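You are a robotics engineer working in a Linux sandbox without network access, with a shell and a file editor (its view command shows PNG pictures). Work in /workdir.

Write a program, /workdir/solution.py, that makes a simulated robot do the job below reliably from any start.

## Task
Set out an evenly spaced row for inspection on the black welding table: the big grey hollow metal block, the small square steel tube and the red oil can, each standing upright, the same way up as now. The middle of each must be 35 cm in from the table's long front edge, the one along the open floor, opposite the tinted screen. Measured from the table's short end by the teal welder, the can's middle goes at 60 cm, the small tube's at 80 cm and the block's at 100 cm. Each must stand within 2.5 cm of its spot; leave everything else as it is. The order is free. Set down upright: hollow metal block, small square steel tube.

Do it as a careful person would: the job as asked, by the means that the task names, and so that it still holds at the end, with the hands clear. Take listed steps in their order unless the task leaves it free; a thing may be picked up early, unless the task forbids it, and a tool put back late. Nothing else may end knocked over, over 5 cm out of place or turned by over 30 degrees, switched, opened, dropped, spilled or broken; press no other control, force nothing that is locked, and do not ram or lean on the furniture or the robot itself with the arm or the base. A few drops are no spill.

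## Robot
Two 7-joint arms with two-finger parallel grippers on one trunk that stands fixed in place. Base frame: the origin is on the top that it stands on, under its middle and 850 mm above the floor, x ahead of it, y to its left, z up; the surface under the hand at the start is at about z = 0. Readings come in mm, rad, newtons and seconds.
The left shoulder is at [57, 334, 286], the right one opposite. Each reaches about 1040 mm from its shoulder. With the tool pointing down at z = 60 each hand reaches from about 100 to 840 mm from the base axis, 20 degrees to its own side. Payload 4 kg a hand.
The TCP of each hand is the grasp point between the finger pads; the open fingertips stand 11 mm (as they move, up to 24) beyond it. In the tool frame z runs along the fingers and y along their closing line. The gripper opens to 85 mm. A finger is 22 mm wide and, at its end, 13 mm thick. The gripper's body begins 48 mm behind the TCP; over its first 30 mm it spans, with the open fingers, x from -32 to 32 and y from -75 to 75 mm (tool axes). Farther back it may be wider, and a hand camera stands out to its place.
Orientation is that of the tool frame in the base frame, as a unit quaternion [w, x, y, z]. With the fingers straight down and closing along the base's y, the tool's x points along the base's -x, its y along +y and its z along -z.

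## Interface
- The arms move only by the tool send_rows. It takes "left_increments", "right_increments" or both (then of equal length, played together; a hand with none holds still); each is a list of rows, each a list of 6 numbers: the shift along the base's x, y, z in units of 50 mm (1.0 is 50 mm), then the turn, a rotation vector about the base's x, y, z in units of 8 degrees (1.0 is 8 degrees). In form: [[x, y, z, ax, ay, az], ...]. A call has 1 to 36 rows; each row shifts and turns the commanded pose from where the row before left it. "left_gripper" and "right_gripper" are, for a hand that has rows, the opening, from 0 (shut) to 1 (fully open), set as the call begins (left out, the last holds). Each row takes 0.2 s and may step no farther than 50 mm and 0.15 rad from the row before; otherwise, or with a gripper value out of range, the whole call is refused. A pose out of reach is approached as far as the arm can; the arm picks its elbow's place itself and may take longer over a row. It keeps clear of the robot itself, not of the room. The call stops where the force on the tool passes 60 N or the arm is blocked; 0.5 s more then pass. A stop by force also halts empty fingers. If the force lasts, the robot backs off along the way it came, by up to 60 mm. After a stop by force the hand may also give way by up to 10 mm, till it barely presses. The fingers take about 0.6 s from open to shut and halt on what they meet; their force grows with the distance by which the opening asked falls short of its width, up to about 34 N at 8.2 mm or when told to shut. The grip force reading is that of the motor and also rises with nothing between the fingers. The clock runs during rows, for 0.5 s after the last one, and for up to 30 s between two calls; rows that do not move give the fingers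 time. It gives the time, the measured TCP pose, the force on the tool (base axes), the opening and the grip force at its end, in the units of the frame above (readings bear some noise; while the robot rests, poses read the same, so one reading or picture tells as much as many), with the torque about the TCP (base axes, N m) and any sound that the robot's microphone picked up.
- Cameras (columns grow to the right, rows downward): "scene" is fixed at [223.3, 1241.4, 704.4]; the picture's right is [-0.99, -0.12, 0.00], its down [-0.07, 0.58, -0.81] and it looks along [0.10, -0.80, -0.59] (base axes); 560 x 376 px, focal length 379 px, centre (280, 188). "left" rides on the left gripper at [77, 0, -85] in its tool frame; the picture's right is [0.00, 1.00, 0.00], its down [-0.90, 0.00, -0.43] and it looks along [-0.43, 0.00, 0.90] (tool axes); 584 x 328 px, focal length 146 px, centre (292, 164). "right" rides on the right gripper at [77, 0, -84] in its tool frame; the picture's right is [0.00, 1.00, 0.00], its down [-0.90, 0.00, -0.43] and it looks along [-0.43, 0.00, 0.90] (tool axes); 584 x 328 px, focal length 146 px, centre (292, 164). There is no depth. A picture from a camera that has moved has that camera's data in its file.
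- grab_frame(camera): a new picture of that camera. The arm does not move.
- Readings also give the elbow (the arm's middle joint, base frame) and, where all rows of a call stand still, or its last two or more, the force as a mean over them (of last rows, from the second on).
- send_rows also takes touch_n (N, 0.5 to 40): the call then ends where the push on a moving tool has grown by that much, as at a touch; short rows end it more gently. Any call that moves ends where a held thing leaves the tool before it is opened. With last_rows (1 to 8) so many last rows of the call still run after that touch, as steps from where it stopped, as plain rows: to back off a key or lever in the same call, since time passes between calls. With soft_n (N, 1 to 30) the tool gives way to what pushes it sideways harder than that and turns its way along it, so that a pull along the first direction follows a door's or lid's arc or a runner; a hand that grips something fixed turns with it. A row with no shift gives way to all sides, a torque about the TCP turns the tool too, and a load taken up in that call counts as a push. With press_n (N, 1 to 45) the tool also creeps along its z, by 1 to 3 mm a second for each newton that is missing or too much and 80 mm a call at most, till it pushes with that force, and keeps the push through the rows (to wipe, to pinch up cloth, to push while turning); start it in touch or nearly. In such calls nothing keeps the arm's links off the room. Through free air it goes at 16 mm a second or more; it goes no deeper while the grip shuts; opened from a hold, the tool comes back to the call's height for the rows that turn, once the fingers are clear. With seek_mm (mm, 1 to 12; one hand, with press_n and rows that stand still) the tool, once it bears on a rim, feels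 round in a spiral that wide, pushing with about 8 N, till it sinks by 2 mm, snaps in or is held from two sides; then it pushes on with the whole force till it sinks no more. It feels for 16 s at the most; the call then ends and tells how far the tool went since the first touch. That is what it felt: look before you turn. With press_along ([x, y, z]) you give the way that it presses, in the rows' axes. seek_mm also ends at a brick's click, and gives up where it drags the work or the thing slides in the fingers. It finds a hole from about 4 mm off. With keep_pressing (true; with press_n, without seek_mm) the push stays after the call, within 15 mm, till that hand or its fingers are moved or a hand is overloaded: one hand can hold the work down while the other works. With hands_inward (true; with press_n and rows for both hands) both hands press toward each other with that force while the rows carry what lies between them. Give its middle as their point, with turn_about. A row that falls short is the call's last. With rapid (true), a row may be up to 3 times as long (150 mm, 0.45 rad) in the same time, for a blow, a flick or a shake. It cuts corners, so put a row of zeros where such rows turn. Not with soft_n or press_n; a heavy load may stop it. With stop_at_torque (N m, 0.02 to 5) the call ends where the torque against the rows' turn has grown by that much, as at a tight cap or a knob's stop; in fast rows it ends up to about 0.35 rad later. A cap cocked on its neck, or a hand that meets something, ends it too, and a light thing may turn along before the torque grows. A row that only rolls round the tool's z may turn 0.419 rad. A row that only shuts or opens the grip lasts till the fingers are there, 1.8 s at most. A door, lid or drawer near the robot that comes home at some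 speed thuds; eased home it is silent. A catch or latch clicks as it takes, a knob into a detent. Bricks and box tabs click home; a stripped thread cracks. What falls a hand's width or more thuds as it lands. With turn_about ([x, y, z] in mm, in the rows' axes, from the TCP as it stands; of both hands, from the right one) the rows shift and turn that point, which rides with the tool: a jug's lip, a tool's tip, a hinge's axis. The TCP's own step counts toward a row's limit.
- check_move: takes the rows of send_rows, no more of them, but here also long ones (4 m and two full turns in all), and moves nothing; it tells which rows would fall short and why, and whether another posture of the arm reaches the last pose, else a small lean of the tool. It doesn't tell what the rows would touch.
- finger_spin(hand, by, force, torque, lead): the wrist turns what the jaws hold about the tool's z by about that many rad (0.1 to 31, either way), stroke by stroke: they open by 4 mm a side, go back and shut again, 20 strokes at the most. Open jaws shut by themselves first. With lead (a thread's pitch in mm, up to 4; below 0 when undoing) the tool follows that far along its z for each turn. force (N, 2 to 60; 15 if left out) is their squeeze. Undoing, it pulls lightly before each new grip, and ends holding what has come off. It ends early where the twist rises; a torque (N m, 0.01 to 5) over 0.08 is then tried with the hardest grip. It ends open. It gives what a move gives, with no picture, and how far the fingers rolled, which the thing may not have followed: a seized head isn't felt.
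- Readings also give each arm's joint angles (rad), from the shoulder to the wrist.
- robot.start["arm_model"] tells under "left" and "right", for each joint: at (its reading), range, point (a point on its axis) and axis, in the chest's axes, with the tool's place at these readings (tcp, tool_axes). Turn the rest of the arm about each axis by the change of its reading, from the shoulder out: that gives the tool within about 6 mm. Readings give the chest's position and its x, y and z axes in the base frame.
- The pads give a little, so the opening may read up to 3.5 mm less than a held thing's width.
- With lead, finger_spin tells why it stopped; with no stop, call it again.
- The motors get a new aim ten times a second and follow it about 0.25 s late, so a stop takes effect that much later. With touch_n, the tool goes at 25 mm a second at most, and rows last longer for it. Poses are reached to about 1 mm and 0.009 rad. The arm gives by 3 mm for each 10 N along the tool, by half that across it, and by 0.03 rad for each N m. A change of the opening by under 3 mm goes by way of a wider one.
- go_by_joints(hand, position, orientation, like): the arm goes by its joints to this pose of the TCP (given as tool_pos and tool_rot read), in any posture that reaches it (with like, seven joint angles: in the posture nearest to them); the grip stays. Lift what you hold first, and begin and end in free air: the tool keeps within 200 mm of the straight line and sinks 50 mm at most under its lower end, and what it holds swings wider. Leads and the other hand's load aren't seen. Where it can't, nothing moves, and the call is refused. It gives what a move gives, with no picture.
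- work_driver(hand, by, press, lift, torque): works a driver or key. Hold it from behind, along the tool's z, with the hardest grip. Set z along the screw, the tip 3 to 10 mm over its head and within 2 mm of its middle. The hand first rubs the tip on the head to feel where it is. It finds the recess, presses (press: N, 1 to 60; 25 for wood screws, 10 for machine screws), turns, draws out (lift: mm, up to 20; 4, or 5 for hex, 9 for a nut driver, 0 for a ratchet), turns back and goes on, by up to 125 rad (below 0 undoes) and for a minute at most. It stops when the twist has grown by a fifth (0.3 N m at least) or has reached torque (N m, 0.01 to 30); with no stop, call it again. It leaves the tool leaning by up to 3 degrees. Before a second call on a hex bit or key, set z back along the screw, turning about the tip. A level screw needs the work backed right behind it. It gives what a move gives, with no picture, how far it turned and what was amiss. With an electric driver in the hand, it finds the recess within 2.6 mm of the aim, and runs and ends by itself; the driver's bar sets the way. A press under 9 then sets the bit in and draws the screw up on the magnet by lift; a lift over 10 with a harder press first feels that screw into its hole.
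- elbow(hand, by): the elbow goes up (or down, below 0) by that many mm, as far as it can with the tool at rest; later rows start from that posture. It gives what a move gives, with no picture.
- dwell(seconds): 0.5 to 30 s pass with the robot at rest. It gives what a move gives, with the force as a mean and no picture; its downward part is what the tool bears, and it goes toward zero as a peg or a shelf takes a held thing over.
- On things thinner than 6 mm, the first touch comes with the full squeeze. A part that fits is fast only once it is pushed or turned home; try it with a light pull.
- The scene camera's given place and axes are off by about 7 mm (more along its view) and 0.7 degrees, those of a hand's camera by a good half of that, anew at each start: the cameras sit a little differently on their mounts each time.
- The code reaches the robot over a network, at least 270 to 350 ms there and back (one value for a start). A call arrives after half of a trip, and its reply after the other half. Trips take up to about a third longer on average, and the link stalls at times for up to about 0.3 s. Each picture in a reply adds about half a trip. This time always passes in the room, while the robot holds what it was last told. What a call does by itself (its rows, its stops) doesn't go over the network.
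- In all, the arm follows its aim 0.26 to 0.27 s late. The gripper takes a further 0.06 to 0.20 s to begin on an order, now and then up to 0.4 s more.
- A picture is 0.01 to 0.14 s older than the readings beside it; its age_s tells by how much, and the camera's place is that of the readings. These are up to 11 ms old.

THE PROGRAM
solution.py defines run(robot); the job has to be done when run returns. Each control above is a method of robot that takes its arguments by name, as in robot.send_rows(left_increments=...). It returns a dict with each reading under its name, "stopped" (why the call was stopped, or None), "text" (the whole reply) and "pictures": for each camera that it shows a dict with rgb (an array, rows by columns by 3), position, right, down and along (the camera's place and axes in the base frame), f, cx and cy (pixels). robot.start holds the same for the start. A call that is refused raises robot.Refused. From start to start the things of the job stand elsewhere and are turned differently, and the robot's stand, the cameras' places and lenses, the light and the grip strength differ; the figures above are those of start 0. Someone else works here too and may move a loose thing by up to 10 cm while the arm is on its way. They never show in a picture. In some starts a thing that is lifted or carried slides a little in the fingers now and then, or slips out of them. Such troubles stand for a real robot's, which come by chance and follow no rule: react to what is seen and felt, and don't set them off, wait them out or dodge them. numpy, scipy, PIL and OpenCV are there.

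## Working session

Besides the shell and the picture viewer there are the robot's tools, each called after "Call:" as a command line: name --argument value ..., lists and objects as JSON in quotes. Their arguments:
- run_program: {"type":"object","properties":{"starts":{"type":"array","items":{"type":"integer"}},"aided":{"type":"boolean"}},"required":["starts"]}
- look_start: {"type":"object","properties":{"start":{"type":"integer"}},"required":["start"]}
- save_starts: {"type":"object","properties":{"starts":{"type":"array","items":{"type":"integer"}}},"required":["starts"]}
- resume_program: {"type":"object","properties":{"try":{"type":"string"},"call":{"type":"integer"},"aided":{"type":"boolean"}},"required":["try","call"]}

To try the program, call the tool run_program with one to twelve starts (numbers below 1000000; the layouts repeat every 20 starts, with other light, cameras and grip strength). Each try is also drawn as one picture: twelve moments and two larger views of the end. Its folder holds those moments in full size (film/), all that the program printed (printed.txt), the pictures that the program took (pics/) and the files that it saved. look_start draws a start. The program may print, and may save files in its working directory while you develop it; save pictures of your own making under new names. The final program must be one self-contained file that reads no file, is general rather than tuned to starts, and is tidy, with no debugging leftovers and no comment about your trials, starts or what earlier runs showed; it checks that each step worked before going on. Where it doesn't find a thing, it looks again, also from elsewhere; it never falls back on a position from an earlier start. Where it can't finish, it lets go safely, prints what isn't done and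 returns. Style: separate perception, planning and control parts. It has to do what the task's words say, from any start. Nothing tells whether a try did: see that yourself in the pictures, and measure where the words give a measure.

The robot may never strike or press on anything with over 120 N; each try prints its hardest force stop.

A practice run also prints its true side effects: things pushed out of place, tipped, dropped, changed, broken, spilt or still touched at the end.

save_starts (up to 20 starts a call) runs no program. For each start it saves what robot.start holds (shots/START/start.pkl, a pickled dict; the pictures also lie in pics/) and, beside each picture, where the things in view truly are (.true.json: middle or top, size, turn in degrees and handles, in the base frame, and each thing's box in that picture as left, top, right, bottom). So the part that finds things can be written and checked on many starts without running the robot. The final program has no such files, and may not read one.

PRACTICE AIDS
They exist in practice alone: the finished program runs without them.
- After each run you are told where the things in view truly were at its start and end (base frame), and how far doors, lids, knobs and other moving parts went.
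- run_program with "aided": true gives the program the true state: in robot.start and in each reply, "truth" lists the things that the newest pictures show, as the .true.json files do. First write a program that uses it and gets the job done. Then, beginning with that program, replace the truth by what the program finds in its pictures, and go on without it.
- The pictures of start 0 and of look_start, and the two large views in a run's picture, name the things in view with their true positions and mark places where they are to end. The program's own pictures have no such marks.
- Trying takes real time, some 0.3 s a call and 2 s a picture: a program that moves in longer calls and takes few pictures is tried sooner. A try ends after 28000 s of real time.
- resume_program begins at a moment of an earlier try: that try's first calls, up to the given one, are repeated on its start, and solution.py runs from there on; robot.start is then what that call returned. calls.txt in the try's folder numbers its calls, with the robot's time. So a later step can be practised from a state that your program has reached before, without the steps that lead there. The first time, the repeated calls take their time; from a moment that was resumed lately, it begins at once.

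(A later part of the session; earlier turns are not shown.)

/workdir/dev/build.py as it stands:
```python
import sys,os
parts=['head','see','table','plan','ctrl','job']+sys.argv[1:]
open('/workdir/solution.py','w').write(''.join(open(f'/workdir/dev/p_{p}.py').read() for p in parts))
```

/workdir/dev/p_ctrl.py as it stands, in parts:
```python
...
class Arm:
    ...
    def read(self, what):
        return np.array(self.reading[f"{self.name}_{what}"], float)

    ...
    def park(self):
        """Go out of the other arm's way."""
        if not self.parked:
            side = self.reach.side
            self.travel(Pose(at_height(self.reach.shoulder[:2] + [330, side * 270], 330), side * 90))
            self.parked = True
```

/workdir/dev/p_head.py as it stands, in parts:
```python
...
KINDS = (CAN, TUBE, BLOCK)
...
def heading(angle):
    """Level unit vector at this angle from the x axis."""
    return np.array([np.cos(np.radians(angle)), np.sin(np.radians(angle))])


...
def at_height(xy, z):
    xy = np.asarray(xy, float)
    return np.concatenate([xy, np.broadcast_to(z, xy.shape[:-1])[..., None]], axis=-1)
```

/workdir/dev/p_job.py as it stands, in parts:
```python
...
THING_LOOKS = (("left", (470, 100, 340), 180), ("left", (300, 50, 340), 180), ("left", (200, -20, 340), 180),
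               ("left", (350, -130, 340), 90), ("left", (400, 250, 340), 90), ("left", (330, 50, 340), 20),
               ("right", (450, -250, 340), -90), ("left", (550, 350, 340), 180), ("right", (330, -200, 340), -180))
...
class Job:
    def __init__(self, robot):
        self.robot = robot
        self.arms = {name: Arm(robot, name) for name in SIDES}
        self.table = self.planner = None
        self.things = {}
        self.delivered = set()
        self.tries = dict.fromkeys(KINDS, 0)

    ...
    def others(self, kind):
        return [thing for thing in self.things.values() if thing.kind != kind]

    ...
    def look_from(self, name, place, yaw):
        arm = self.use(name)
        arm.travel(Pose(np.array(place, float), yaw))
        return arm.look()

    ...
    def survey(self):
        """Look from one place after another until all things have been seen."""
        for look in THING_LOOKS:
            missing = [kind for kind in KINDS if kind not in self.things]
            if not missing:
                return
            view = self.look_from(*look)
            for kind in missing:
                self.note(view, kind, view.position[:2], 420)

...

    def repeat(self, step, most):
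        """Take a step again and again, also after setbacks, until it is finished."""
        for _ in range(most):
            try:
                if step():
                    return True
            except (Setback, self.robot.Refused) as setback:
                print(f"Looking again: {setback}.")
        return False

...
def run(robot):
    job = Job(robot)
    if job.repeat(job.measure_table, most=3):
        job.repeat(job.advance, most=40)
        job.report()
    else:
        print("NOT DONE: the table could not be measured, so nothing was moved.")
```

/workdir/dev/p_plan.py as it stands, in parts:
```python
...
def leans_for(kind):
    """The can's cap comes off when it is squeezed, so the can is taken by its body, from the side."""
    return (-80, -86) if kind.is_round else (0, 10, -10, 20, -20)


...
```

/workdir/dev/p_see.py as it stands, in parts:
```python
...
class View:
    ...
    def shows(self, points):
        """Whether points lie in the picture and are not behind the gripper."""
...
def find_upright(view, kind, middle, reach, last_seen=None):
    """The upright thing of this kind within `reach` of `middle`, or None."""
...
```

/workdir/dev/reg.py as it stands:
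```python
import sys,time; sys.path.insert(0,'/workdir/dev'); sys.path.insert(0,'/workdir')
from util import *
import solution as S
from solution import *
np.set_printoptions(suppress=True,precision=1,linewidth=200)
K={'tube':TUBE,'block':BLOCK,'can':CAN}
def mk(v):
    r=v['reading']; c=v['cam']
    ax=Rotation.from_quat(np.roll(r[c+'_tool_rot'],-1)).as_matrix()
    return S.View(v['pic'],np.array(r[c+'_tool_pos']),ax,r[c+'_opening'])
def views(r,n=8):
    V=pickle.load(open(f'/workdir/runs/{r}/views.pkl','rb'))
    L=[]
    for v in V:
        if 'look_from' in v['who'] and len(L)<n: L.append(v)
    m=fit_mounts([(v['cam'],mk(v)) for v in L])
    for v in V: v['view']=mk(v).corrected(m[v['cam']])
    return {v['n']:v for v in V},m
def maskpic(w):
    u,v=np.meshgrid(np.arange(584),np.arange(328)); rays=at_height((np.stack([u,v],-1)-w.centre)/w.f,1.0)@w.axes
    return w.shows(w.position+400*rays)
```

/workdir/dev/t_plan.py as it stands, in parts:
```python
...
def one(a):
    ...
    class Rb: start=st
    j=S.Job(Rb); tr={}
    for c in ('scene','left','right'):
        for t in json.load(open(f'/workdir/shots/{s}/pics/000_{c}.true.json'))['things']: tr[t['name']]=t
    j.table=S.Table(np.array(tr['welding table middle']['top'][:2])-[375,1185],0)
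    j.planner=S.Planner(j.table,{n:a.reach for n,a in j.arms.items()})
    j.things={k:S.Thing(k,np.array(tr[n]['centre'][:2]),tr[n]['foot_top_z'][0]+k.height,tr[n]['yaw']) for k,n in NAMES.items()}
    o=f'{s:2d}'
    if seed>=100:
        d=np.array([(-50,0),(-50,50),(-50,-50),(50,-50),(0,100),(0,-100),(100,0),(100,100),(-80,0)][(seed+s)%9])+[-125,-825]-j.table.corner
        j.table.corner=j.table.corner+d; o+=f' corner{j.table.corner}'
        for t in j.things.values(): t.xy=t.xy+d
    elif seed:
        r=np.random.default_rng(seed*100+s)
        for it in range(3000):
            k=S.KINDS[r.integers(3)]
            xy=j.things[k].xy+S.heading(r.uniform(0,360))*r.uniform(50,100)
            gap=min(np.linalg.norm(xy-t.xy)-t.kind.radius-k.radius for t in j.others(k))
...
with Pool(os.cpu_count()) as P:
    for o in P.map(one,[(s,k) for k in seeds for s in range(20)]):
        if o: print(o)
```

Call:
run_program --starts '[42,43,44,46,47,54,57,58]' --aided true

```text
start 42: the program ran to its end; ended at 273 s after 116 calls; force stops 0; side effects: none; picture: runs/013_start42/film.png
truly, at the start (base frame, mm): hollow metal block middle [542.0, 241.0, 56.0], turned -90.0 degrees; welding table middle top [250.0, 360.0, 0.0], turned -90.0 degrees; small square tube middle [342.0, 55.0, 30.0], turned -172.0 degrees; penetrating oil can middle [337.0, -77.0, 81.0], turned 85.0 degrees; welding table tool side top [520.0, -440.0, 0.0], turned -90.0 degrees; lid middle [337.0, -77.0, 153.0], turned 85.0 degrees; gas nozzle middle [463.0, -178.0, 27.0], turned -30.0 degrees; knurled fixture pin middle [500.0, 350.0, 9.0], turned -19.0 degrees; knurled fixture pin middle [500.0, 400.0, 9.0], turned -90.0 degrees; flat fixture stop middle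 [500.0, 378.0, 6.0], turned -90.0 degrees; steel base plate middle [544.0, 242.0, 4.0], turned -90.0 degrees; knurled fixture pin middle [600.0, 350.0, 9.0], turned 18.0 degrees; flat fixture stop middle [657.0, -142.0, 6.0], turned -84.0 degrees; knurled fixture pin middle [600.0, 400.0, 9.0], turned -53.0 degrees; flat fixture stop middle [600.0, 378.0, 6.0], turned -90.0 degrees; knurled fixture pin middle [650.0, 250.0, 9.0], turned -16.0 degrees
truly, at the end (base frame, mm): hollow metal block middle [225.0, 178.0, 48.0], turned -90.0 degrees; welding table middle top [250.0, 360.0, 0.0], turned -90.0 degrees; small square tube middle [225.0, -21.0, 30.0], turned -180.0 degrees; penetrating oil can middle [226.0, -223.0, 81.0], turned 71.0 degrees; welding table tool side top [520.0, -440.0, 0.0], turned -90.0 degrees; lid middle [226.0, -223.0, 153.0], turned 71.0 degrees; torch trigger middle [389.0, -485.0, 53.0], slid to -0.0 (shut 0.0, open 3.0); welding torch middle [499.0, -383.0, 27.0], turned -30.0 degrees; wire brush middle [210.0, -600.0, 20.0], turned -85.0 degrees; gas nozzle middle [463.0, -178.0, 27.0], turned -30.0 degrees
truly, parts that move: torch trigger slides from 0 (shut) to 3 (open) mm: -0 at the start, -0 to -0 on the way, -0 at the end; anti-spatter spray bottle trigger turns from 0 (shut) to 20 (open) degrees: -0 at the start, -0 to -0 on the way, -0 at the end
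EXPERIMENT small square tube [347.8   3.3] 21.057387156412336
Done: the oil can stands 1 mm from its spot.
Done: the small square tube stands 2 mm from its spot.
Done: the hollow metal block stands 1 mm from its spot.

start 43: the program ran to its end; ended at 293 s after 119 calls; force stops 0; side effects: none; picture: runs/013_start43/film.png
truly, at the start (base frame, mm): hollow metal block middle [543.0, 241.0, 56.0], turned -90.0 degrees; welding table middle top [250.0, 360.0, 0.0], turned -90.0 degrees; small square tube middle [353.0, -20.0, 30.0], turned 149.0 degrees; penetrating oil can middle [330.0, -110.0, 81.0], turned -90.0 degrees; welding table tool side top [520.0, -440.0, 0.0], turned -90.0 degrees; lid middle [330.0, -110.0, 153.0], turned -90.0 degrees; gas nozzle middle [463.0, -178.0, 27.0], turned -30.0 degrees; flat fixture stop middle [657.0, -142.0, 6.0], turned -84.0 degrees; welding torch middle [499.0, -383.0, 27.0], turned -30.0 degrees; steel base plate middle [544.0, 242.0, 4.0], turned -90.0 degrees; knurled fixture pin middle [500.0, 350.0, 9.0], turned -19.0 degrees; flat fixture stop middle [500.0, 377.0, 6.0], turned -90.0 degrees; torch trigger middle [389.0, -485.0, 53.0], slid to -0.0 (shut 0.0, open 3.0); knurled fixture pin middle [500.0, 400.0, 9.0], turned -90.0 degrees; anti-spatter spray bottle trigger middle [834.0, -361.0, 180.0], turned to -0.0 degrees (shut 0.0, open 20.0); knurled fixture pin middle [600.0, 350.0, 9.0], turned 18.0 degrees
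truly, at the end (base frame, mm): hollow metal block middle [225.0, 180.0, 48.0], turned -90.0 degrees; welding table middle top [250.0, 360.0, 0.0], turned -90.0 degrees; small square tube middle [227.0, -25.0, 30.0], turned 180.0 degrees; penetrating oil can middle [225.0, -225.0, 81.0], turned -122.0 degrees; welding table tool side top [520.0, -440.0, 0.0], turned -90.0 degrees; lid middle [225.0, -225.0, 153.0], turned -122.0 degrees; torch trigger middle [389.0, -485.0, 53.0], slid to -0.0 (shut 0.0, open 3.0); welding torch middle [499.0, -383.0, 27.0], turned -30.0 degrees; wire brush middle [210.0, -600.0, 20.0], turned -85.0 degrees; gas nozzle middle [463.0, -178.0, 27.0], turned -30.0 degrees
truly, parts that move: torch trigger slides from 0 (shut) to 3 (open) mm: -0 at the start, -0 to -0 on the way, -0 at the end; anti-spatter spray bottle trigger turns from 0 (shut) to 20 (open) degrees: -0 at the start, -0 to -0 on the way, -0 at the end
EXPERIMENT oil can [273.4 -37.8] 21.2307130724207
Looking again: the small square tube has been moved.
Done: the oil can stands 4 mm from its spot.
Done: the small square tube stands 1 mm from its spot.
Done: the hollow metal block stands 3 mm from its spot.

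start 44: the program ran to its end; ended at 325 s after 129 calls; force stops 0; side effects: none; picture: runs/013_start44/film.png
truly, at the start (base frame, mm): hollow metal block middle [543.0, 241.0, 56.0], turned -90.0 degrees; welding table middle top [250.0, 360.0, 0.0], turned -90.0 degrees; small square tube middle [326.0, 57.0, 30.0], turned 125.0 degrees; penetrating oil can middle [412.0, -82.0, 81.0], turned 180.0 degrees; welding table tool side top [520.0, -440.0, 0.0], turned -90.0 degrees; lid middle [412.0, -82.0, 153.0], turned 180.0 degrees; gas nozzle middle [463.0, -178.0, 27.0], turned -30.0 degrees; knurled fixture pin middle [500.0, 350.0, 9.0], turned -19.0 degrees; flat fixture stop middle [500.0, 377.0, 6.0], turned -90.0 degrees; steel base plate middle [544.0, 242.0, 4.0], turned -90.0 degrees; knurled fixture pin middle [500.0, 400.0, 9.0], turned -90.0 degrees; knurled fixture pin middle [600.0, 350.0, 9.0], turned 18.0 degrees; flat fixture stop middle [600.0, 377.0, 6.0], turned -90.0 degrees; knurled fixture pin middle [600.0, 400.0, 9.0], turned -53.0 degrees; knurled fixture pin middle [650.0, 250.0, 9.0], turned -16.0 degrees; flat fixture stop middle [657.0, -142.0, 6.0], turned -84.0 degrees
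truly, at the end (base frame, mm): hollow metal block middle [224.0, 180.0, 48.0], turned -90.0 degrees; welding table middle top [250.0, 360.0, 0.0], turned -90.0 degrees; small square tube middle [225.0, -29.0, 30.0], turned 90.0 degrees; penetrating oil can middle [222.0, -225.0, 81.0], turned 163.0 degrees; welding table tool side top [520.0, -440.0, 0.0], turned -90.0 degrees; lid middle [222.0, -225.0, 153.0], turned 163.0 degrees; torch trigger middle [389.0, -485.0, 53.0], slid to -0.0 (shut 0.0, open 3.0); welding torch middle [499.0, -383.0, 27.0], turned -30.0 degrees; wire brush middle [210.0, -600.0, 20.0], turned -85.0 degrees; gas nozzle middle [463.0, -178.0, 27.0], turned -30.0 degrees
truly, parts that move: torch trigger slides from 0 (shut) to 3 (open) mm: -0 at the start, -0 to -0 on the way, -0 at the end; anti-spatter spray bottle trigger turns from 0 (shut) to 20 (open) degrees: -0 at the start, -0 to -0 on the way, -0 at the end
EXPERIMENT small square tube [343.2 -27. ] 23.419149876404123
Looking again: the right arm was stopped: stopped in row 8 (right hand): the held thing left the tool; the commanded pose is now the measured one.
Looking again: the hollow metal block slipped out.
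Done: the oil can stands 6 mm from its spot.
Done: the small square tube stands 5 mm from its spot.
Done: the hollow metal block stands 3 mm from its spot.

start 46: the program ran to its end; ended at 318 s after 124 calls; force stops 0; side effects: none; picture: runs/013_start46/film.png
truly, at the start (base frame, mm): hollow metal block middle [542.0, 241.0, 56.0], turned -90.0 degrees; welding table middle top [250.0, 360.0, 0.0], turned -90.0 degrees; small square tube middle [312.0, 52.0, 30.0], turned 80.0 degrees; penetrating oil can middle [396.0, -72.0, 81.0], turned -100.0 degrees; welding table tool side top [520.0, -440.0, 0.0], turned -90.0 degrees; lid middle [396.0, -72.0, 153.0], turned -100.0 degrees; gas nozzle middle [463.0, -178.0, 27.0], turned -30.0 degrees; knurled fixture pin middle [500.0, 350.0, 9.0], turned -19.0 degrees; steel base plate middle [544.0, 242.0, 4.0], turned -90.0 degrees; flat fixture stop middle [500.0, 378.0, 6.0], turned -90.0 degrees; knurled fixture pin middle [500.0, 400.0, 9.0], turned -90.0 degrees; knurled fixture pin middle [600.0, 350.0, 9.0], turned 18.0 degrees; flat fixture stop middle [600.0, 378.0, 6.0], turned -90.0 degrees; knurled fixture pin middle [600.0, 400.0, 9.0], turned -53.0 degrees; flat fixture stop middle [657.0, -142.0, 6.0], turned -84.0 degrees; knurled fixture pin middle [650.0, 250.0, 9.0], turned -16.0 degrees
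truly, at the end (base frame, mm): hollow metal block middle [223.0, 176.0, 48.0], turned -89.0 degrees; welding table middle top [250.0, 360.0, 0.0], turned -90.0 degrees; small square tube middle [227.0, -23.0, 30.0], turned 90.0 degrees; penetrating oil can middle [230.0, -226.0, 81.0], turned -131.0 degrees; welding table tool side top [520.0, -440.0, 0.0], turned -90.0 degrees; lid middle [230.0, -226.0, 153.0], turned -131.0 degrees; torch trigger middle [389.0, -485.0, 53.0], slid to -0.0 (shut 0.0, open 3.0); welding torch middle [499.0, -383.0, 27.0], turned -30.0 degrees; wire brush middle [210.0, -600.0, 20.0], turned -85.0 degrees; gas nozzle middle [463.0, -178.0, 27.0], turned -30.0 degrees
truly, parts that move: torch trigger slides from 0 (shut) to 3 (open) mm: -0 at the start, -0 to -0 on the way, -0 at the end
EXPERIMENT oil can [314.2 -31.3] 20.647904376953335
Looking again: the small square tube is not where it was.
Done: the oil can stands 4 mm from its spot.
Done: the small square tube stands 1 mm from its spot.
Done: the hollow metal block stands 2 mm from its spot.

start 47: the program ran to its end; ended at 290 s after 112 calls; force stops 0; side effects: none; picture: runs/013_start47/film.png
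truly, at the start (base frame, mm): hollow metal block middle [543.0, 191.0, 56.0], turned -90.0 degrees; welding table middle top [250.0, 310.0, 0.0], turned -90.0 degrees; small square tube middle [336.0, 9.0, 30.0], turned 112.0 degrees; penetrating oil can middle [363.0, -131.0, 81.0], turned -91.0 degrees; welding table tool side top [520.0, -490.0, 0.0], turned -90.0 degrees; lid middle [363.0, -131.0, 153.0], turned -91.0 degrees; gas nozzle middle [463.0, -228.0, 27.0], turned -30.0 degrees; steel base plate middle [544.0, 192.0, 4.0], turned -90.0 degrees; knurled fixture pin middle [500.0, 300.0, 9.0], turned -19.0 degrees; flat fixture stop middle [657.0, -192.0, 6.0], turned -84.0 degrees; knurled fixture pin middle [650.0, 150.0, 9.0], turned 55.0 degrees; flat fixture stop middle [500.0, 327.0, 6.0], turned -90.0 degrees; knurled fixture pin middle [650.0, 200.0, 9.0], turned -16.0 degrees; flat fixture stop middle [650.0, 177.0, 6.0], turned -90.0 degrees; knurled fixture pin middle [500.0, 350.0, 9.0], turned -90.0 degrees; knurled fixture pin middle [600.0, 300.0, 9.0], turned 18.0 degrees
truly, at the end (base frame, mm): hollow metal block middle [228.0, 130.0, 48.0], turned -90.0 degrees; welding table middle top [250.0, 310.0, 0.0], turned -90.0 degrees; small square tube middle [227.0, -73.0, 30.0], turned 90.0 degrees; penetrating oil can middle [226.0, -274.0, 81.0], turned 126.0 degrees; welding table tool side top [520.0, -490.0, 0.0], turned -90.0 degrees; lid middle [226.0, -274.0, 153.0], turned 126.0 degrees; torch trigger middle [389.0, -535.0, 53.0], slid to -0.0 (shut 0.0, open 3.0); welding torch middle [499.0, -433.0, 27.0], turned -30.0 degrees; wire brush middle [210.0, -650.0, 20.0], turned -85.0 degrees; gas nozzle middle [463.0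, -228.0, 27.0], turned -30.0 degrees
truly, parts that move: torch trigger slides from 0 (shut) to 3 (open) mm: -0 at the start, -0 to -0 on the way, -0 at the end; anti-spatter spray bottle trigger turns from 0 (shut) to 20 (open) degrees: -0 at the start, -0 to -0 on the way, -0 at the end; axis carriage slides from 0 (shut) to 1300 (open) mm: 0 at the start, 0 to 0 on the way, 0 at the end
EXPERIMENT oil can [308.2 -73.8] 23.242985849936815
Done: the oil can stands 4 mm from its spot.
Done: the small square tube stands 1 mm from its spot.
Done: the hollow metal block stands 2 mm from its spot.

start 54: the program ran to its end; ended at 281 s after 109 calls; force stops 0; side effects: none; picture: runs/013_start54/film.png
truly, at the start (base frame, mm): hollow metal block middle [543.0, 241.0, 56.0], turned -90.0 degrees; welding table middle top [250.0, 360.0, 0.0], turned -90.0 degrees; small square tube middle [299.0, 11.0, 30.0], turned 58.0 degrees; penetrating oil can middle [362.0, -77.0, 81.0], turned 89.0 degrees; welding table tool side top [520.0, -440.0, 0.0], turned -90.0 degrees; lid middle [362.0, -77.0, 153.0], turned 89.0 degrees; gas nozzle middle [463.0, -178.0, 27.0], turned -30.0 degrees; flat fixture stop middle [657.0, -142.0, 6.0], turned -84.0 degrees; welding torch middle [499.0, -383.0, 27.0], turned -30.0 degrees; steel base plate middle [544.0, 242.0, 4.0], turned -90.0 degrees; knurled fixture pin middle [500.0, 350.0, 9.0], turned -19.0 degrees; torch trigger middle [389.0, -485.0, 53.0], slid to -0.0 (shut 0.0, open 3.0); flat fixture stop middle [500.0, 377.0, 6.0], turned -90.0 degrees; knurled fixture pin middle [500.0, 400.0, 9.0], turned -90.0 degrees; knurled fixture pin middle [600.0, 350.0, 9.0], turned 18.0 degrees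; knurled fixture pin middle [650.0, 200.0, 9.0], turned 55.0 degrees
truly, at the end (base frame, mm): hollow metal block middle [225.0, 178.0, 48.0], turned -90.0 degrees; welding table middle top [250.0, 360.0, 0.0], turned -90.0 degrees; small square tube middle [225.0, -22.0, 30.0], turned 0.0 degrees; penetrating oil can middle [230.0, -221.0, 81.0], turned 91.0 degrees; welding table tool side top [520.0, -440.0, 0.0], turned -90.0 degrees; lid middle [230.0, -221.0, 153.0], turned 91.0 degrees; torch trigger middle [389.0, -485.0, 53.0], slid to -0.0 (shut 0.0, open 3.0); welding torch middle [499.0, -383.0, 27.0], turned -30.0 degrees; wire brush middle [210.0, -600.0, 20.0], turned -85.0 degrees; gas nozzle middle [463.0, -178.0, 27.0], turned -30.0 degrees
truly, parts that move: torch trigger slides from 0 (shut) to 3 (open) mm: -0 at the start, -0 to -0 on the way, -0 at the end; anti-spatter spray bottle trigger turns from 0 (shut) to 20 (open) degrees: -0 at the start, -0 to -0 on the way, -0 at the end
EXPERIMENT oil can [383.    9.1] 23.66191717663301
Done: the oil can stands 2 mm from its spot.
Done: the small square tube stands 1 mm from its spot.
Done: the hollow metal block stands 2 mm from its spot.

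start 57: the program ran to its end; ended at 259 s after 109 calls; force stops 0; side effects: none; picture: runs/013_start57/film.png
truly, at the start (base frame, mm): hollow metal block middle [543.0, 241.0, 56.0], turned -90.0 degrees; welding table middle top [250.0, 360.0, 0.0], turned -90.0 degrees; small square tube middle [305.0, -6.0, 30.0], turned -71.0 degrees; penetrating oil can middle [330.0, -110.0, 81.0], turned -90.0 degrees; welding table tool side top [520.0, -440.0, 0.0], turned -90.0 degrees; lid middle [330.0, -110.0, 153.0], turned -90.0 degrees; gas nozzle middle [463.0, -178.0, 27.0], turned -30.0 degrees; flat fixture stop middle [657.0, -142.0, 6.0], turned -84.0 degrees; knurled fixture pin middle [500.0, 350.0, 9.0], turned -19.0 degrees; steel base plate middle [544.0, 242.0, 4.0], turned -90.0 degrees; flat fixture stop middle [500.0, 377.0, 6.0], turned -90.0 degrees; knurled fixture pin middle [500.0, 400.0, 9.0], turned -90.0 degrees; knurled fixture pin middle [600.0, 350.0, 9.0], turned 18.0 degrees; welding torch middle [499.0, -383.0, 27.0], turned -30.0 degrees; knurled fixture pin middle [650.0, 250.0, 9.0], turned -16.0 degrees; knurled fixture pin middle [650.0, 200.0, 9.0], turned 55.0 degrees
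truly, at the end (base frame, mm): hollow metal block middle [224.0, 172.0, 48.0], turned -90.0 degrees; welding table middle top [250.0, 360.0, 0.0], turned -90.0 degrees; small square tube middle [224.0, -20.0, 30.0], turned -90.0 degrees; penetrating oil can middle [223.0, -224.0, 81.0], turned -120.0 degrees; welding table tool side top [520.0, -440.0, 0.0], turned -90.0 degrees; lid middle [223.0, -224.0, 153.0], turned -120.0 degrees; torch trigger middle [389.0, -485.0, 53.0], slid to -0.0 (shut 0.0, open 3.0); welding torch middle [499.0, -383.0, 27.0], turned -30.0 degrees; wire brush middle [210.0, -600.0, 20.0], turned -85.0 degrees; gas nozzle middle [463.0, -178.0, 27.0], turned -30.0 degrees
truly, parts that move: torch trigger slides from 0 (shut) to 3 (open) mm: -0 at the start, -0 to -0 on the way, -0 at the end; anti-spatter spray bottle trigger turns from 0 (shut) to 20 (open) degrees: -0 at the start, -0 to -0 on the way, -0 at the end
EXPERIMENT oil can [232.9 -41.3] 20.290573696209165
Done: the oil can stands 5 mm from its spot.
Done: the small square tube stands 5 mm from its spot.
Done: the hollow metal block stands 3 mm from its spot.

start 58: the program ran to its end; ended at 304 s after 128 calls; force stops 0; side effects: none; picture: runs/013_start58/film.png
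truly, at the start (base frame, mm): hollow metal block middle [542.0, 241.0, 56.0], turned -90.0 degrees; welding table middle top [250.0, 360.0, 0.0], turned -90.0 degrees; small square tube middle [315.0, 4.0, 30.0], turned 170.0 degrees; penetrating oil can middle [330.0, -110.0, 81.0], turned -90.0 degrees; welding table tool side top [520.0, -440.0, 0.0], turned -90.0 degrees; gas nozzle middle [463.0, -178.0, 27.0], turned -30.0 degrees; steel base plate middle [544.0, 242.0, 4.0], turned -90.0 degrees; lid middle [330.0, -110.0, 153.0], turned -90.0 degrees; knurled fixture pin middle [500.0, 350.0, 9.0], turned -19.0 degrees; knurled fixture pin middle [650.0, 200.0, 9.0], turned 55.0 degrees; knurled fixture pin middle [650.0, 250.0, 9.0], turned -16.0 degrees; flat fixture stop middle [657.0, -142.0, 6.0], turned -84.0 degrees; flat fixture stop middle [650.0, 228.0, 6.0], turned -90.0 degrees; knurled fixture pin middle [600.0, 350.0, 9.0], turned 18.0 degrees; flat fixture stop middle [500.0, 378.0, 6.0], turned -90.0 degrees; knurled fixture pin middle [500.0, 400.0, 9.0], turned -90.0 degrees
truly, at the end (base frame, mm): hollow metal block middle [226.0, 177.0, 48.0], turned -90.0 degrees; welding table middle top [250.0, 360.0, 0.0], turned -90.0 degrees; small square tube middle [226.0, -20.0, 30.0], turned -179.0 degrees; penetrating oil can middle [226.0, -223.0, 81.0], turned -91.0 degrees; welding table tool side top [520.0, -440.0, 0.0], turned -90.0 degrees; lid middle [226.0, -223.0, 153.0], turned -91.0 degrees; torch trigger middle [389.0, -485.0, 53.0], slid to -0.0 (shut 0.0, open 3.0); welding torch middle [499.0, -383.0, 27.0], turned -30.0 degrees; wire brush middle [210.0, -600.0, 20.0], turned -85.0 degrees; gas nozzle middle [463.0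, -178.0, 27.0], turned -30.0 degrees
truly, parts that move: anti-spatter spray bottle trigger turns from 0 (shut) to 20 (open) degrees: -0 at the start, -0 to -0 on the way, -0 at the end; torch trigger slides from 0 (shut) to 3 (open) mm: -0 at the start, -0 to -0 on the way, -0 at the end
EXPERIMENT small square tube [328.2 -28.7] 20.86947559110651
Looking again: the small square tube is not where it was.
Done: the oil can stands 3 mm from its spot.
Done: the small square tube stands 2 mm from its spot.
Done: the hollow metal block stands 0 mm from its spot.
```

```bash
cd /workdir && cat > dev/movers.py <<'EOF'
import re,glob,numpy as np
for f in sorted(glob.glob('/workdir/runs/0*/trace.txt')):
    pos={}; touched=False; lastfind=None; z=None; prev={}
    for l in open(f):
        if 'grip<transfer' in l: pos={}
        m=re.match(r'\d+ [\d.]+ (\w) (\S+) \[([^\]]*)\]',l)
        if m: z=(m.group(1),m.group(2),[round(float(v)) for v in m.group(3).split(',')])
        if 'LOOK' in l:
            for n,c in re.findall(r'(block|tube|can)\[([^\]]*)\]',l):
                c=np.array([float(v) for v in c.split(',')])
                if n in pos and np.linalg.norm(c-pos[n])>8: print(f.split('/')[-2],n,pos[n],'->',c,round(np.linalg.norm(c-pos[n])),'hand',prev[n][2],'->',z[2])
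                pos[n]=c; prev[n]=z
EOF
python3 dev/movers.py
```

```text
007_start20 can [ 329. -110.   81.] -> [ 329. -109.  124.] 43 hand [330, -108, 73] -> [330, -107, 116]
007_start20 can [ 329. -109.  124.] -> [ 221. -218.  124.] 153 hand [330, -107, 116] -> [222, -217, 116]
007_start20 can [ 221. -218.  124.] -> [ 221. -219.   81.] 43 hand [222, -217, 116] -> [222, -218, 73]
008_start21 tube [226.  85.  30.] -> [257. 141.  30.] 64 hand [223, 81, 133] -> [225, 89, 96]
009_start27 tube [336.   9.  30.] -> [333. -51.  30.] 60 hand [470, 100, 341] -> [334, 8, 133]
010_start35 tube [293. 146.  30.] -> [222.  90.  30.] 90 hand [294, 144, 138] -> [294, 145, 91]
010_start37 tube [305.  -6.  30.] -> [322.  61.  30.] 69 hand [312, -5, 144] -> [307, -6, 90]
010_start40 tube [313.  58.  30.] -> [351. 102.  30.] 58 hand [311, 56, 133] -> [313, 57, 92]
011_start1 tube [226.  85.  30.] -> [163. 143.  30.] 86 hand [223, 84, 133] -> [226, 82, 92]
011_start2 tube [342.  55.  30.] -> [314. 114.  30.] 65 hand [338, 53, 133] -> [342, 56, 94]
011_start6 tube [312.  52.  30.] -> [390.  22.  30.] 84 hand [310, 52, 132] -> [312, 53, 94]
012_start1 tube [226.  85.  30.] -> [170.  48.  30.] 67 hand [226, 84, 136] -> [226, 82, 92]
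012_start2 block [422. 231.  53.] -> [361. 279.  48.] 78 hand [435, 230, 240] -> [416, 229, 177]
012_start9 tube [402.  71.  30.] -> [376. 149.  30.] 82 hand [400, 71, 133] -> [402, 71, 92]
```

```bash
cd /workdir && python3 dev/build.py && cd dev && python3 - <<'EOF'
s=open('t_plan.py').read()
s=s.replace('''    if seed>=100:
''','''    if seed>=1000:
        k=S.KINDS[seed//1000-1]; xy=j.things[k].xy+100*S.heading(seed%1000)
        if min(np.linalg.norm(xy-t.xy)-t.kind.radius-k.radius for t in j.others(k))<3: return None
        j.things[k].xy=xy; o+=f' {k.name[-4:]}{xy}'
    elif seed>=100:
''')
s=s.replace("[(s,k) for k in seeds for s in range(20)]","[(s,k) for k in seeds for s in range(20)] if seeds!=[-1] else [(s,1000*k+a) for s,k in ((1,2),(5,1),(11,1),(9,3),(12,1),(7,3)) for a in range(0,360,30)]")
open('t_plan.py','w').write(s)
EOF
time python3 t_plan.py -1
```

```text
 5  can[250. -59.] |  can l  195> 165 l-80 c7.0 n2 z117 | tube l  130>  90 l 10 c0.9 n2 z 85 | lock l   90>  90 l 20 c1.3 n2 z127 10s
 5  can[200. -46.] |  can l  210> 165 l-80 c6.2 n2 z117 | tube l  130>  90 l 10 c0.9 n2 z 85 | lock l   90>  90 l 20 c1.3 n2 z127 9s
 5  can[150. -59.] |  can l   15>  45 l-80 c6.3 n2 z117 | tube l  130>  90 l 10 c0.9 n2 z 85 | lock l   90>  90 l 20 c1.3 n2 z127 9s
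12  can[ 268. -137.] |  can l  180>  90 l-80 c6.4 n2 z202 | tube l  180> 180 l  0 c0.0 n2 z 85 | lock l   90>  90 l 10 c0.7 n2 z127 6s
12  can[ 81. -87.] | tube l  180> 180 l  0 c0.0 n2 z 85 |  can l   30>  45 l-80 c5.3 n2 z117 | lock l   90>  90 l 10 c0.7 n2 z127 6s
12  can[ 255. -187.] |  can l   75>  90 l-80 c5.1 n2 z117 | tube l  180> 180 l  0 c0.0 n2 z 85 | lock l   90>  90 l 10 c0.7 n2 z127 12s
real	4m50.111s
user	9m26.585s
sys	0m0.458s
```

```bash
cd /workdir/dev && cat > t_false.py <<'EOF'
from reg import *
from multiprocessing import Pool
def one(r):
    V,m=views(r,10); out=[]; known={}
    for n,v in V.items():
        known.update(v['truth'])
        if 'look_from' not in v['who'] or n>40 and 'inspect' not in v['who'] and 'survey' not in v['who']: continue
        w=v['view']
        for nm,k in K.items():
            f=find_upright(w,k,w.position[:2],420)
            t=v['truth'].get(nm) or known.get(nm)
            if f is None:
                if nm in v['truth'] and np.linalg.norm(np.array(t['centre'][:2])-w.position[:2])<330 and w.shows(at_height(t['centre'][:2],k.height)): out.append(('miss',r,n,nm,w.tool_pos.round(),t['centre']))
            elif t is not None and np.linalg.norm(f.xy-t['centre'][:2])<30: out.append(('ok',nm,f.score,np.linalg.norm(f.xy-t['centre'][:2])))
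            else: out.append(('false',r,n,nm,w.tool_pos.round(),f.xy,round(f.top),round(f.score,2),np.array(f.tilt),t and t['centre']))
    return out
with Pool(2) as P: R=sum(P.map(one,sys.argv[1:]),[])
for nm in K:
    s=np.array([q[2:] for q in R if q[0]=='ok' and q[1]==nm]); print(nm,len(s),'scores',(np.sort(s[:,0])[:8]*100).round(),'err',np.sort(s[:,1])[-5:])
for q in R:
    if q[0]!='ok': print(*q)
EOF
time python3 t_false.py 013_start42 013_start46 013_start47 013_start58 012_start9 012_start1 012_start5 012_start11
```

```text
tube 71 scores [ 6. 14. 15. 16. 17. 18. 19. 19.] err [3.3 3.4 3.8 4.6 6. ]
block 41 scores [ 7. 12. 15. 15. 15. 15. 16. 16.] err [2.1 2.3 3.2 3.4 3.9]
can 61 scores [45. 47. 48. 48. 50. 55. 57. 60.] err [11.7 24.  24.7 28.2 29.4]
miss 013_start47 3 tube [ 350. -280.  250.] [336.0, 9.0, 30.0]
miss 013_start47 24 can [471. 100. 340.] [363.0, -131.0, 81.0]
miss 013_start58 16 block [331. 150. 250.] [542.0, 241.0, 56.0]
miss 012_start9 4 tube [ 349. -279.  250.] [402.0, 71.0, 30.0]
miss 012_start9 135 block [469. 100. 339.] [277.0, 225.0, 48.0]
miss 012_start9 141 block [294.  23. 320.] [277.0, 225.0, 48.0]
miss 012_start5 134 block [245. -26. 320.] [223.0, 177.0, 48.0]
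miss 012_start11 105 block [246. -25. 320.] [229.0, 177.0, 48.0]
real	6m38.609s
user	12m32.723s
sys	0m28.131s
```

```bash
cd /workdir && cat > dev/finds.py <<'EOF'
import re,glob,sys,numpy as np,collections
N={'oil can':'can','small square tube':'tube','hollow metal block':'block'}
E=collections.defaultdict(list)
for p in sys.argv[1:]:
  for f in sorted(glob.glob(f'/workdir/runs/{p}*/trace.txt')):
    tr={}; who=''
    for l in open(f):
        if 'LOOK' in l:
            who=re.search(r"'(\w+)'\]",l).group(1); n=l.split()[0]
            tr={k:np.array([float(v) for v in c.split(',')]) for k,c in re.findall(r'(block|tube|can)\[([^\]]*)\]',l)}
        m=re.match(r'\s+find (.*?) (\d+) (None|\(array\(\[([^\]]*)\])',l)
        if m and N[m.group(1)] in tr:
            k=N[m.group(1)]
            e=np.nan if m.group(3)=='None' else np.linalg.norm(np.array([float(v) for v in m.group(4).split(',')])-tr[k][:2])
            E[who,m.group(2),k].append(e)
            if e>10: print(f.split('/')[-2],n,who,l.strip(),tr[k])
for k,v in sorted(E.items()):
    v=np.array(v); print(k,len(v),'none',np.isnan(v).sum(),'max',np.nanmax(v).round(1) if (~np.isnan(v)).any() else None)
EOF
python3 dev/finds.py 010 012 013
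```

```text
('approach', '120', 'block') 17 none 11 max 5.4
('approach', '120', 'tube') 17 none 6 max 7.1
('approach', '130', 'block') 139 none 0 max 7.1
('approach', '130', 'can') 102 none 0 max 7.6
('approach', '130', 'tube') 116 none 4 max 4.6
('look_from', '120', 'block') 28 none 0 max 2.4
('look_from', '120', 'can') 28 none 0 max 4.1
('look_from', '120', 'tube') 28 none 0 max 2.8
('look_from', '420', 'block') 30 none 1 max 2.3
('look_from', '420', 'can') 44 none 16 max 8.8
('look_from', '420', 'tube') 29 none 0 max 6.0
('transfer', '150', 'block') 44 none 1 max 7.4
('transfer', '150', 'can') 34 none 0 max 3.1
('transfer', '150', 'tube') 37 none 1 max 2.6
```

```bash
cd /workdir && python3 - <<'EOF'
def sub(f,a,b):
    s=open(f).read(); assert s.count(a)==1,(f,a,s.count(a)); open(f,'w').write(s.replace(a,b))
J='dev/p_job.py'; P='dev/p_plan.py'
sub(P,'''"""The can's cap comes off when it is squeezed, so the can is taken by its body, from the side."""''','''"""The can's cap is only pushed on, so the can is taken by its body, from the side."""''')
sub(J,'''        """Look from one place after another until all things have been seen."""
        for look in THING_LOOKS:
''','''        """Look from one place after another, going on where it left off, until all things are seen."""
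        for _ in THING_LOOKS:
''')
sub(J,"            view = self.look_from(*look)\n","            view = self.look_from(*next(self.viewpoints))\n")
sub(J,"        self.things = {}\n        self.delivered","        self.viewpoints = itertools.cycle(THING_LOOKS)\n        self.things = {}\n        self.delivered")
sub(J,'''    def repeat(self, step, most):''','''    def withdraw(self):
        """Take both hands well away from the row."""
        for arm in self.arms.values():
            arm.park()
        return True

    def repeat(self, step, most):''')
sub(J,'''        print("NOT DONE: the table could not be measured, so nothing was moved.")
''','''        print("NOT DONE: the table could not be measured, so nothing was moved.")
    job.repeat(job.withdraw, most=2)
''')
sub('dev/p_ctrl.py',"            self.parked = True\n\n\n","            self.parked = True\n\n")
EOF
python3 dev/build.py && python3 -m pyflakes solution.py 2>/dev/null; python3 -m pycodestyle --max-line-length=120 solution.py 2>/dev/null | head; awk 'length>115{print FILENAME": "FNR": "length}' solution.py; grep -n -B3 "^# =====" solution.py | grep -v "=====" | head -40; sed -n '/^# The steps of the job/,$p' solution.py
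```

```text
14-from scipy.spatial.transform import Rotation
15-
16-
18-# The job
--
76-    return np.concatenate([xy, np.broadcast_to(z, xy.shape[:-1])[..., None]], axis=-1)
77-
78-
80-# Perception
--
430-    return None
431-
432-
434-# Planning
--
666-                return kind, stopover
667-        return None
668-
670-# Control
--
815-
816-
817-
819-# The steps of the job
# The steps of the job
# ======================================================================================

# Looks from above, each as hand, (x, y, z) and yaw. Those at the table also name the edges
# that they should show; the ones after the first few are taken only if there is need.
TABLE_LOOKS = (("right", (350, -280, 250), -35, ()), ("right", (330, -330, 250), -125, ()),
               ("right", (300, -400, 250), -215, ()), ("right", (130, -600, 340), -135, (FRONT, END)),
               ("right", (60, -680, 340), -160, (FRONT, END)), ("right", (20, -660, 340), -200, (FRONT, END)),
               ("left", (330, 150, 250), 0, ()), ("left", (230, 100, 340), 90, (FRONT,)),
               ("left", (330, 100, 250), 180, ()), ("left", (350, 150, 250), 270, ()),
               ("left", (200, 560, 340), 120, (FRONT,)), ("right", (200, -620, 340), -200, (END,)),
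               ("right", (-40, -600, 340), -220, (FRONT, END)), ("right", (100, -720, 340), -250, (END,)))
NEEDED_TABLE_LOOKS = 10
THING_LOOKS = (("left", (470, 100, 340), 180), ("left", (300, 50, 340), 180), ("left", (200, -20, 340), 180),
               ("left", (350, -130, 340), 90), ("left", (400, 250, 340), 90), ("left", (330, 50, 340), 20),
               ("right", (450, -250, 340), -90), ("left", (550, 350, 340), 180), ("right", (330, -200, 340), -180))
GOOD_ENOUGH = 11        # from its spot, as the cameras measure it
TRIES_PER_THING = 8


class Job:
    def __init__(self, robot):
        self.robot = robot
        self.arms = {name: Arm(robot, name) for name in SIDES}
        self.table = self.planner = None
        self.viewpoints = itertools.cycle(THING_LOOKS)
        self.things = {}
        self.delivered = set()
        self.tries = dict.fromkeys(KINDS, 0)

    def use(self, name):
        """One arm, with the other out of its way."""
        for other in self.arms.values():
            if other.name != name:
                other.park()
        return self.arms[name]

    def others(self, kind):
        return [thing for thing in self.things.values() if thing.kind != kind]

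    # ---- looking ---------------------------------------------------------------------

    def look_from(self, name, place, yaw):
        arm = self.use(name)
        arm.travel(Pose(np.array(place, float), yaw))
        return arm.look()

    def measure_table(self):
        """Calibrate the hand cameras on the table's holes, and find its front edge and short end."""
        looks = []
        for name, place, yaw, sides in TABLE_LOOKS:
            looks.append((name, self.look_from(name, place, yaw), sides))
            if len(looks) < NEEDED_TABLE_LOOKS:
                continue
            calibration = fit_mounts([look[:2] for look in looks])
            mounts = calibration or dict.fromkeys(SIDES, np.zeros(6))
            edges = [(side, find_table_edge(view.corrected(mounts[hand]), side))
                     for hand, view, sides in looks for side in sides]
            self.table = fit_table([(side, points) for side, points in edges if points is not None])
            if self.table and calibration:
                break
        if self.table is None:
            raise Setback("the table's edges were not found")
        for name, arm in self.arms.items():
            arm.mount = mounts[name]
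        self.planner = Planner(self.table, {name: arm.reach for name, arm in self.arms.items()})
        return True

    def note(self, view, kind, middle, reach):
        """Look for a thing in a view, and remember it if it is there."""
        thing = find_upright(view, kind, middle, reach)
        if thing:
            self.things[kind] = thing

    def note_others(self, view, kind):
        for other in self.others(kind):
            if view.shows(at_height(other.xy, other.top)):
                self.note(view, other.kind, other.xy, 120)

    def survey(self):
        """Look from one place after another, going on where it left off, until all things are seen."""
        for _ in THING_LOOKS:
            missing = [kind for kind in KINDS if kind not in self.things]
            if not missing:
                return
            view = self.look_from(*next(self.viewpoints))
            for kind in missing:
                self.note(view, kind, view.position[:2], 420)

    def sight(self, view, thing, leeway):
        """Measure a thing from close by; it has to be about where it was seen last."""
        kind = thing.kind
        seen = find_upright(view, kind, thing.xy, 130, thing)
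        if seen is None:
            del self.things[kind]
            raise Setback(f"the {kind.name} is not where it was")
        self.things[kind] = seen
        if np.linalg.norm(seen.xy - thing.xy) > leeway:
            raise Setback(f"the {kind.name} has been moved")
        if np.linalg.norm(np.subtract(seen.tilt, thing.tilt)) > 4.5:
            raise Setback(f"the {kind.name} leans another way than it seemed to")
        return seen

    # ---- one transfer ----------------------------------------------------------------

    def choose_transfer(self, thing, spot):
        """The best plan that its arm really reaches, starting from a relaxed posture."""
        ready = None
        for plan in self.planner.transfers(thing, spot, self.others(thing.kind)):
            arm = self.use(plan.hand)
            if arm is not ready:
                arm.take_posture(plan.grasp.is_sideways)
                ready = arm
            if arm.can_reach([plan.grasp.at(z=TRAVEL_HEIGHT), plan.grasp, *plan.route, plan.place]):
                return arm, plan
        raise Setback(f"no hand can bring the {thing.kind.name} to its spot")

    def approach(self, arm, thing, plan):
        """Bring the open fingers down round a thing, looking again at each stage."""
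        kind, grasp = thing.kind, plan.grasp
        play = (opening_for(kind) - kind.width) / 2

        def aimed(z, back=0):
            yaw = grasp.yaw + (0 if kind.is_round else wrap(thing.yaw - grasp.yaw, 90))
            pose = grip_pose(thing, yaw, plan.place.lean)
            return pose.at(pose.pos[:2] + back * heading(yaw), z)

        arm.open_to(opening_for(kind))
        arm.travel(aimed(thing.top + 75, back=80 if grasp.is_sideways else 0))
        view = arm.look()
        self.note_others(view, kind)
        thing = self.sight(view, thing, leeway=25)
        arm.move(aimed(thing.top + 32), speed=80)
        thing = self.sight(arm.look(), thing, leeway=12)
        arm.settle(aimed(arm.pose.pos[2]), within=play / 3)
        self.feel_down(arm, kind, thing.top - (20 if grasp.is_sideways else 0))
        self.sight(arm.look(), thing, leeway=8)
        self.feel_down(arm, kind, thing.top - kind.grip_depth, leeway=12)

    def feel_down(self, arm, kind, z, leeway=0):
        if arm.lower(z, touch=4) and arm.pose.pos[2] > z + leeway:
            raise Setback(f"the fingers met something on their way down to the {kind.name}")

    def check_hold(self, arm, kind):
        if not arm.holds(kind):
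            raise Setback(f"the {kind.name} slipped out")

    def carry(self, arm, kind, pose):
        arm.move(pose, speed=90)
        self.check_hold(arm, kind)

    def set_down(self, arm, kind):
        """Lower a held thing until it stands; it may hang lower than it was gripped."""
        lowest = max(kind.height - kind.grip_depth - 12, 26)
        for _ in range(4):
            before = arm.pose.pos[2]
            stopped = arm.lower(lowest, touch=4)
            self.check_hold(arm, kind)
            if not stopped or before - arm.pose.pos[2] < 2.5:
                return

    def deliver(self, arm, kind, place):
        """Lift the held thing and stand it on its spot or, if the arm cannot, where it came from."""
        route = plan_carry(kind, arm.pose, place, arm.reach, self.planner.posts(self.others(kind)))
        if route is None:
            raise Setback(f"there is no free way for the {kind.name}")
        passed = []
        try:
            for pose in route:
                self.carry(arm, kind, pose)
                passed.append(pose)
            self.set_down(arm, kind)
        except Setback:
            if arm.holds(kind):
                self.put_back(arm, kind, passed[::-1])
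            raise

    def put_back(self, arm, kind, route):
        try:
            for pose in route:
                self.carry(arm, kind, pose)
        finally:
            self.set_down(arm, kind)

    def let_go(self, arm, kind):
        """Open the fingers and take the hand straight up."""
        arm.open_to(opening_for(kind))
        arm.rise(TRAVEL_HEIGHT)
        arm.open_to(FULL_OPENING)

    def transfer(self, thing, spot):
        kind = thing.kind
        arm, plan = self.choose_transfer(thing, spot)
        try:
            self.approach(arm, thing, plan)
            del self.things[kind]
            self.delivered.discard(kind)
            arm.grip(kind.width - 13)
            if not arm.holds(kind):
                raise Setback(f"the fingers did not close on the {kind.name}")
            self.deliver(arm, kind, plan.place)
            self.delivered.add(kind)
        finally:
            self.let_go(arm, kind)
            if kind not in self.things:
                self.note(arm.look(), kind, arm.pose.pos[:2], 150)

    # ---- the whole row ---------------------------------------------------------------

    def off_spot(self, kind):
        return np.linalg.norm(self.things[kind].xy - self.table.spot(kind.from_end))

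    def next_move(self):
        """A thing waits until it has been set down, not dropped, and is seen on its spot."""
        waiting = [kind for kind in KINDS if kind in self.things and self.tries[kind] < TRIES_PER_THING
                   and (kind not in self.delivered or self.off_spot(kind) > GOOD_ENOUGH)]
        return self.planner.next_move(waiting, self.things)

    def inspect(self):
        """Forget what was seen and measure each thing afresh from above its spot."""
        self.things = {}
        for kind in KINDS[::-1]:
            spot = self.table.spot(kind.from_end)
            self.note(self.look_from("left", at_height(spot + [20, 0], 320), 150), kind, spot, 120)
        self.survey()

    def advance(self):
        """Move one thing or, if there is none to move, inspect the row. True once that finds no work."""
        self.survey()
        move = self.next_move()
        if move is None:
            self.inspect()
            return self.next_move() is None
        kind, spot = move
        self.tries[kind] += 1
        self.transfer(self.things[kind], spot)
        return False

    def withdraw(self):
        """Take both hands well away from the row."""
        for arm in self.arms.values():
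            arm.park()
        return True

    def repeat(self, step, most):
        """Take a step again and again, also after setbacks, until it is finished."""
        for _ in range(most):
            try:
                if step():
                    return True
            except (Setback, self.robot.Refused) as setback:
                print(f"Looking again: {setback}.")
        return False

    def report(self):
        for kind in KINDS:
            if kind in self.things:
                off = self.off_spot(kind)
                print(f"{'Done' if off < 20 else 'NOT DONE'}: the {kind.name} stands {off:.0f} mm from its spot.")
            else:
                print(f"NOT DONE: the {kind.name} was not seen standing upright.")


def run(robot):
    job = Job(robot)
    if job.repeat(job.measure_table, most=3):
        job.repeat(job.advance, most=40)
        job.report()
    else:
        print("NOT DONE: the table could not be measured, so nothing was moved.")
    job.repeat(job.withdraw, most=2)Traceback (most recent call last):
  File "<stdin>", line 23, in <module>
  File "<stdin>", line 2, in sub
AssertionError: ('dev/p_ctrl.py', '            self.parked = True\n\n\n', 0)
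```

```bash
cd /workdir && cat > dev/build.py <<'EOF'
import sys,os
parts=['head','see','table','plan','ctrl','job']+sys.argv[1:]
open('/workdir/solution.py','w').write('\n\n\n'.join(open(f'/workdir/dev/p_{p}.py').read().strip('\n') for p in parts)+'\n')
EOF
python3 dev/build.py && python3 -c "import solution" && grep -n -i -E "trial|start [0-9]|truth|debug|experiment|open\(|pickle" solution.py; grep -c "" solution.py; grep -n "viewpoints\|withdraw\|only pushed" solution.py; cp solution.py dev/final_v1.py; md5sum solution.py
```

```text
1090
525:    """The can's cap is only pushed on, so the can is taken by its body, from the side."""
845:        self.viewpoints = itertools.cycle(THING_LOOKS)
905:            view = self.look_from(*next(self.viewpoints))
1058:    def withdraw(self):
1090:    job.repeat(job.withdraw, most=2)
dffcb9e51767c8f09ebb349f25ba14b8  solution.py
```

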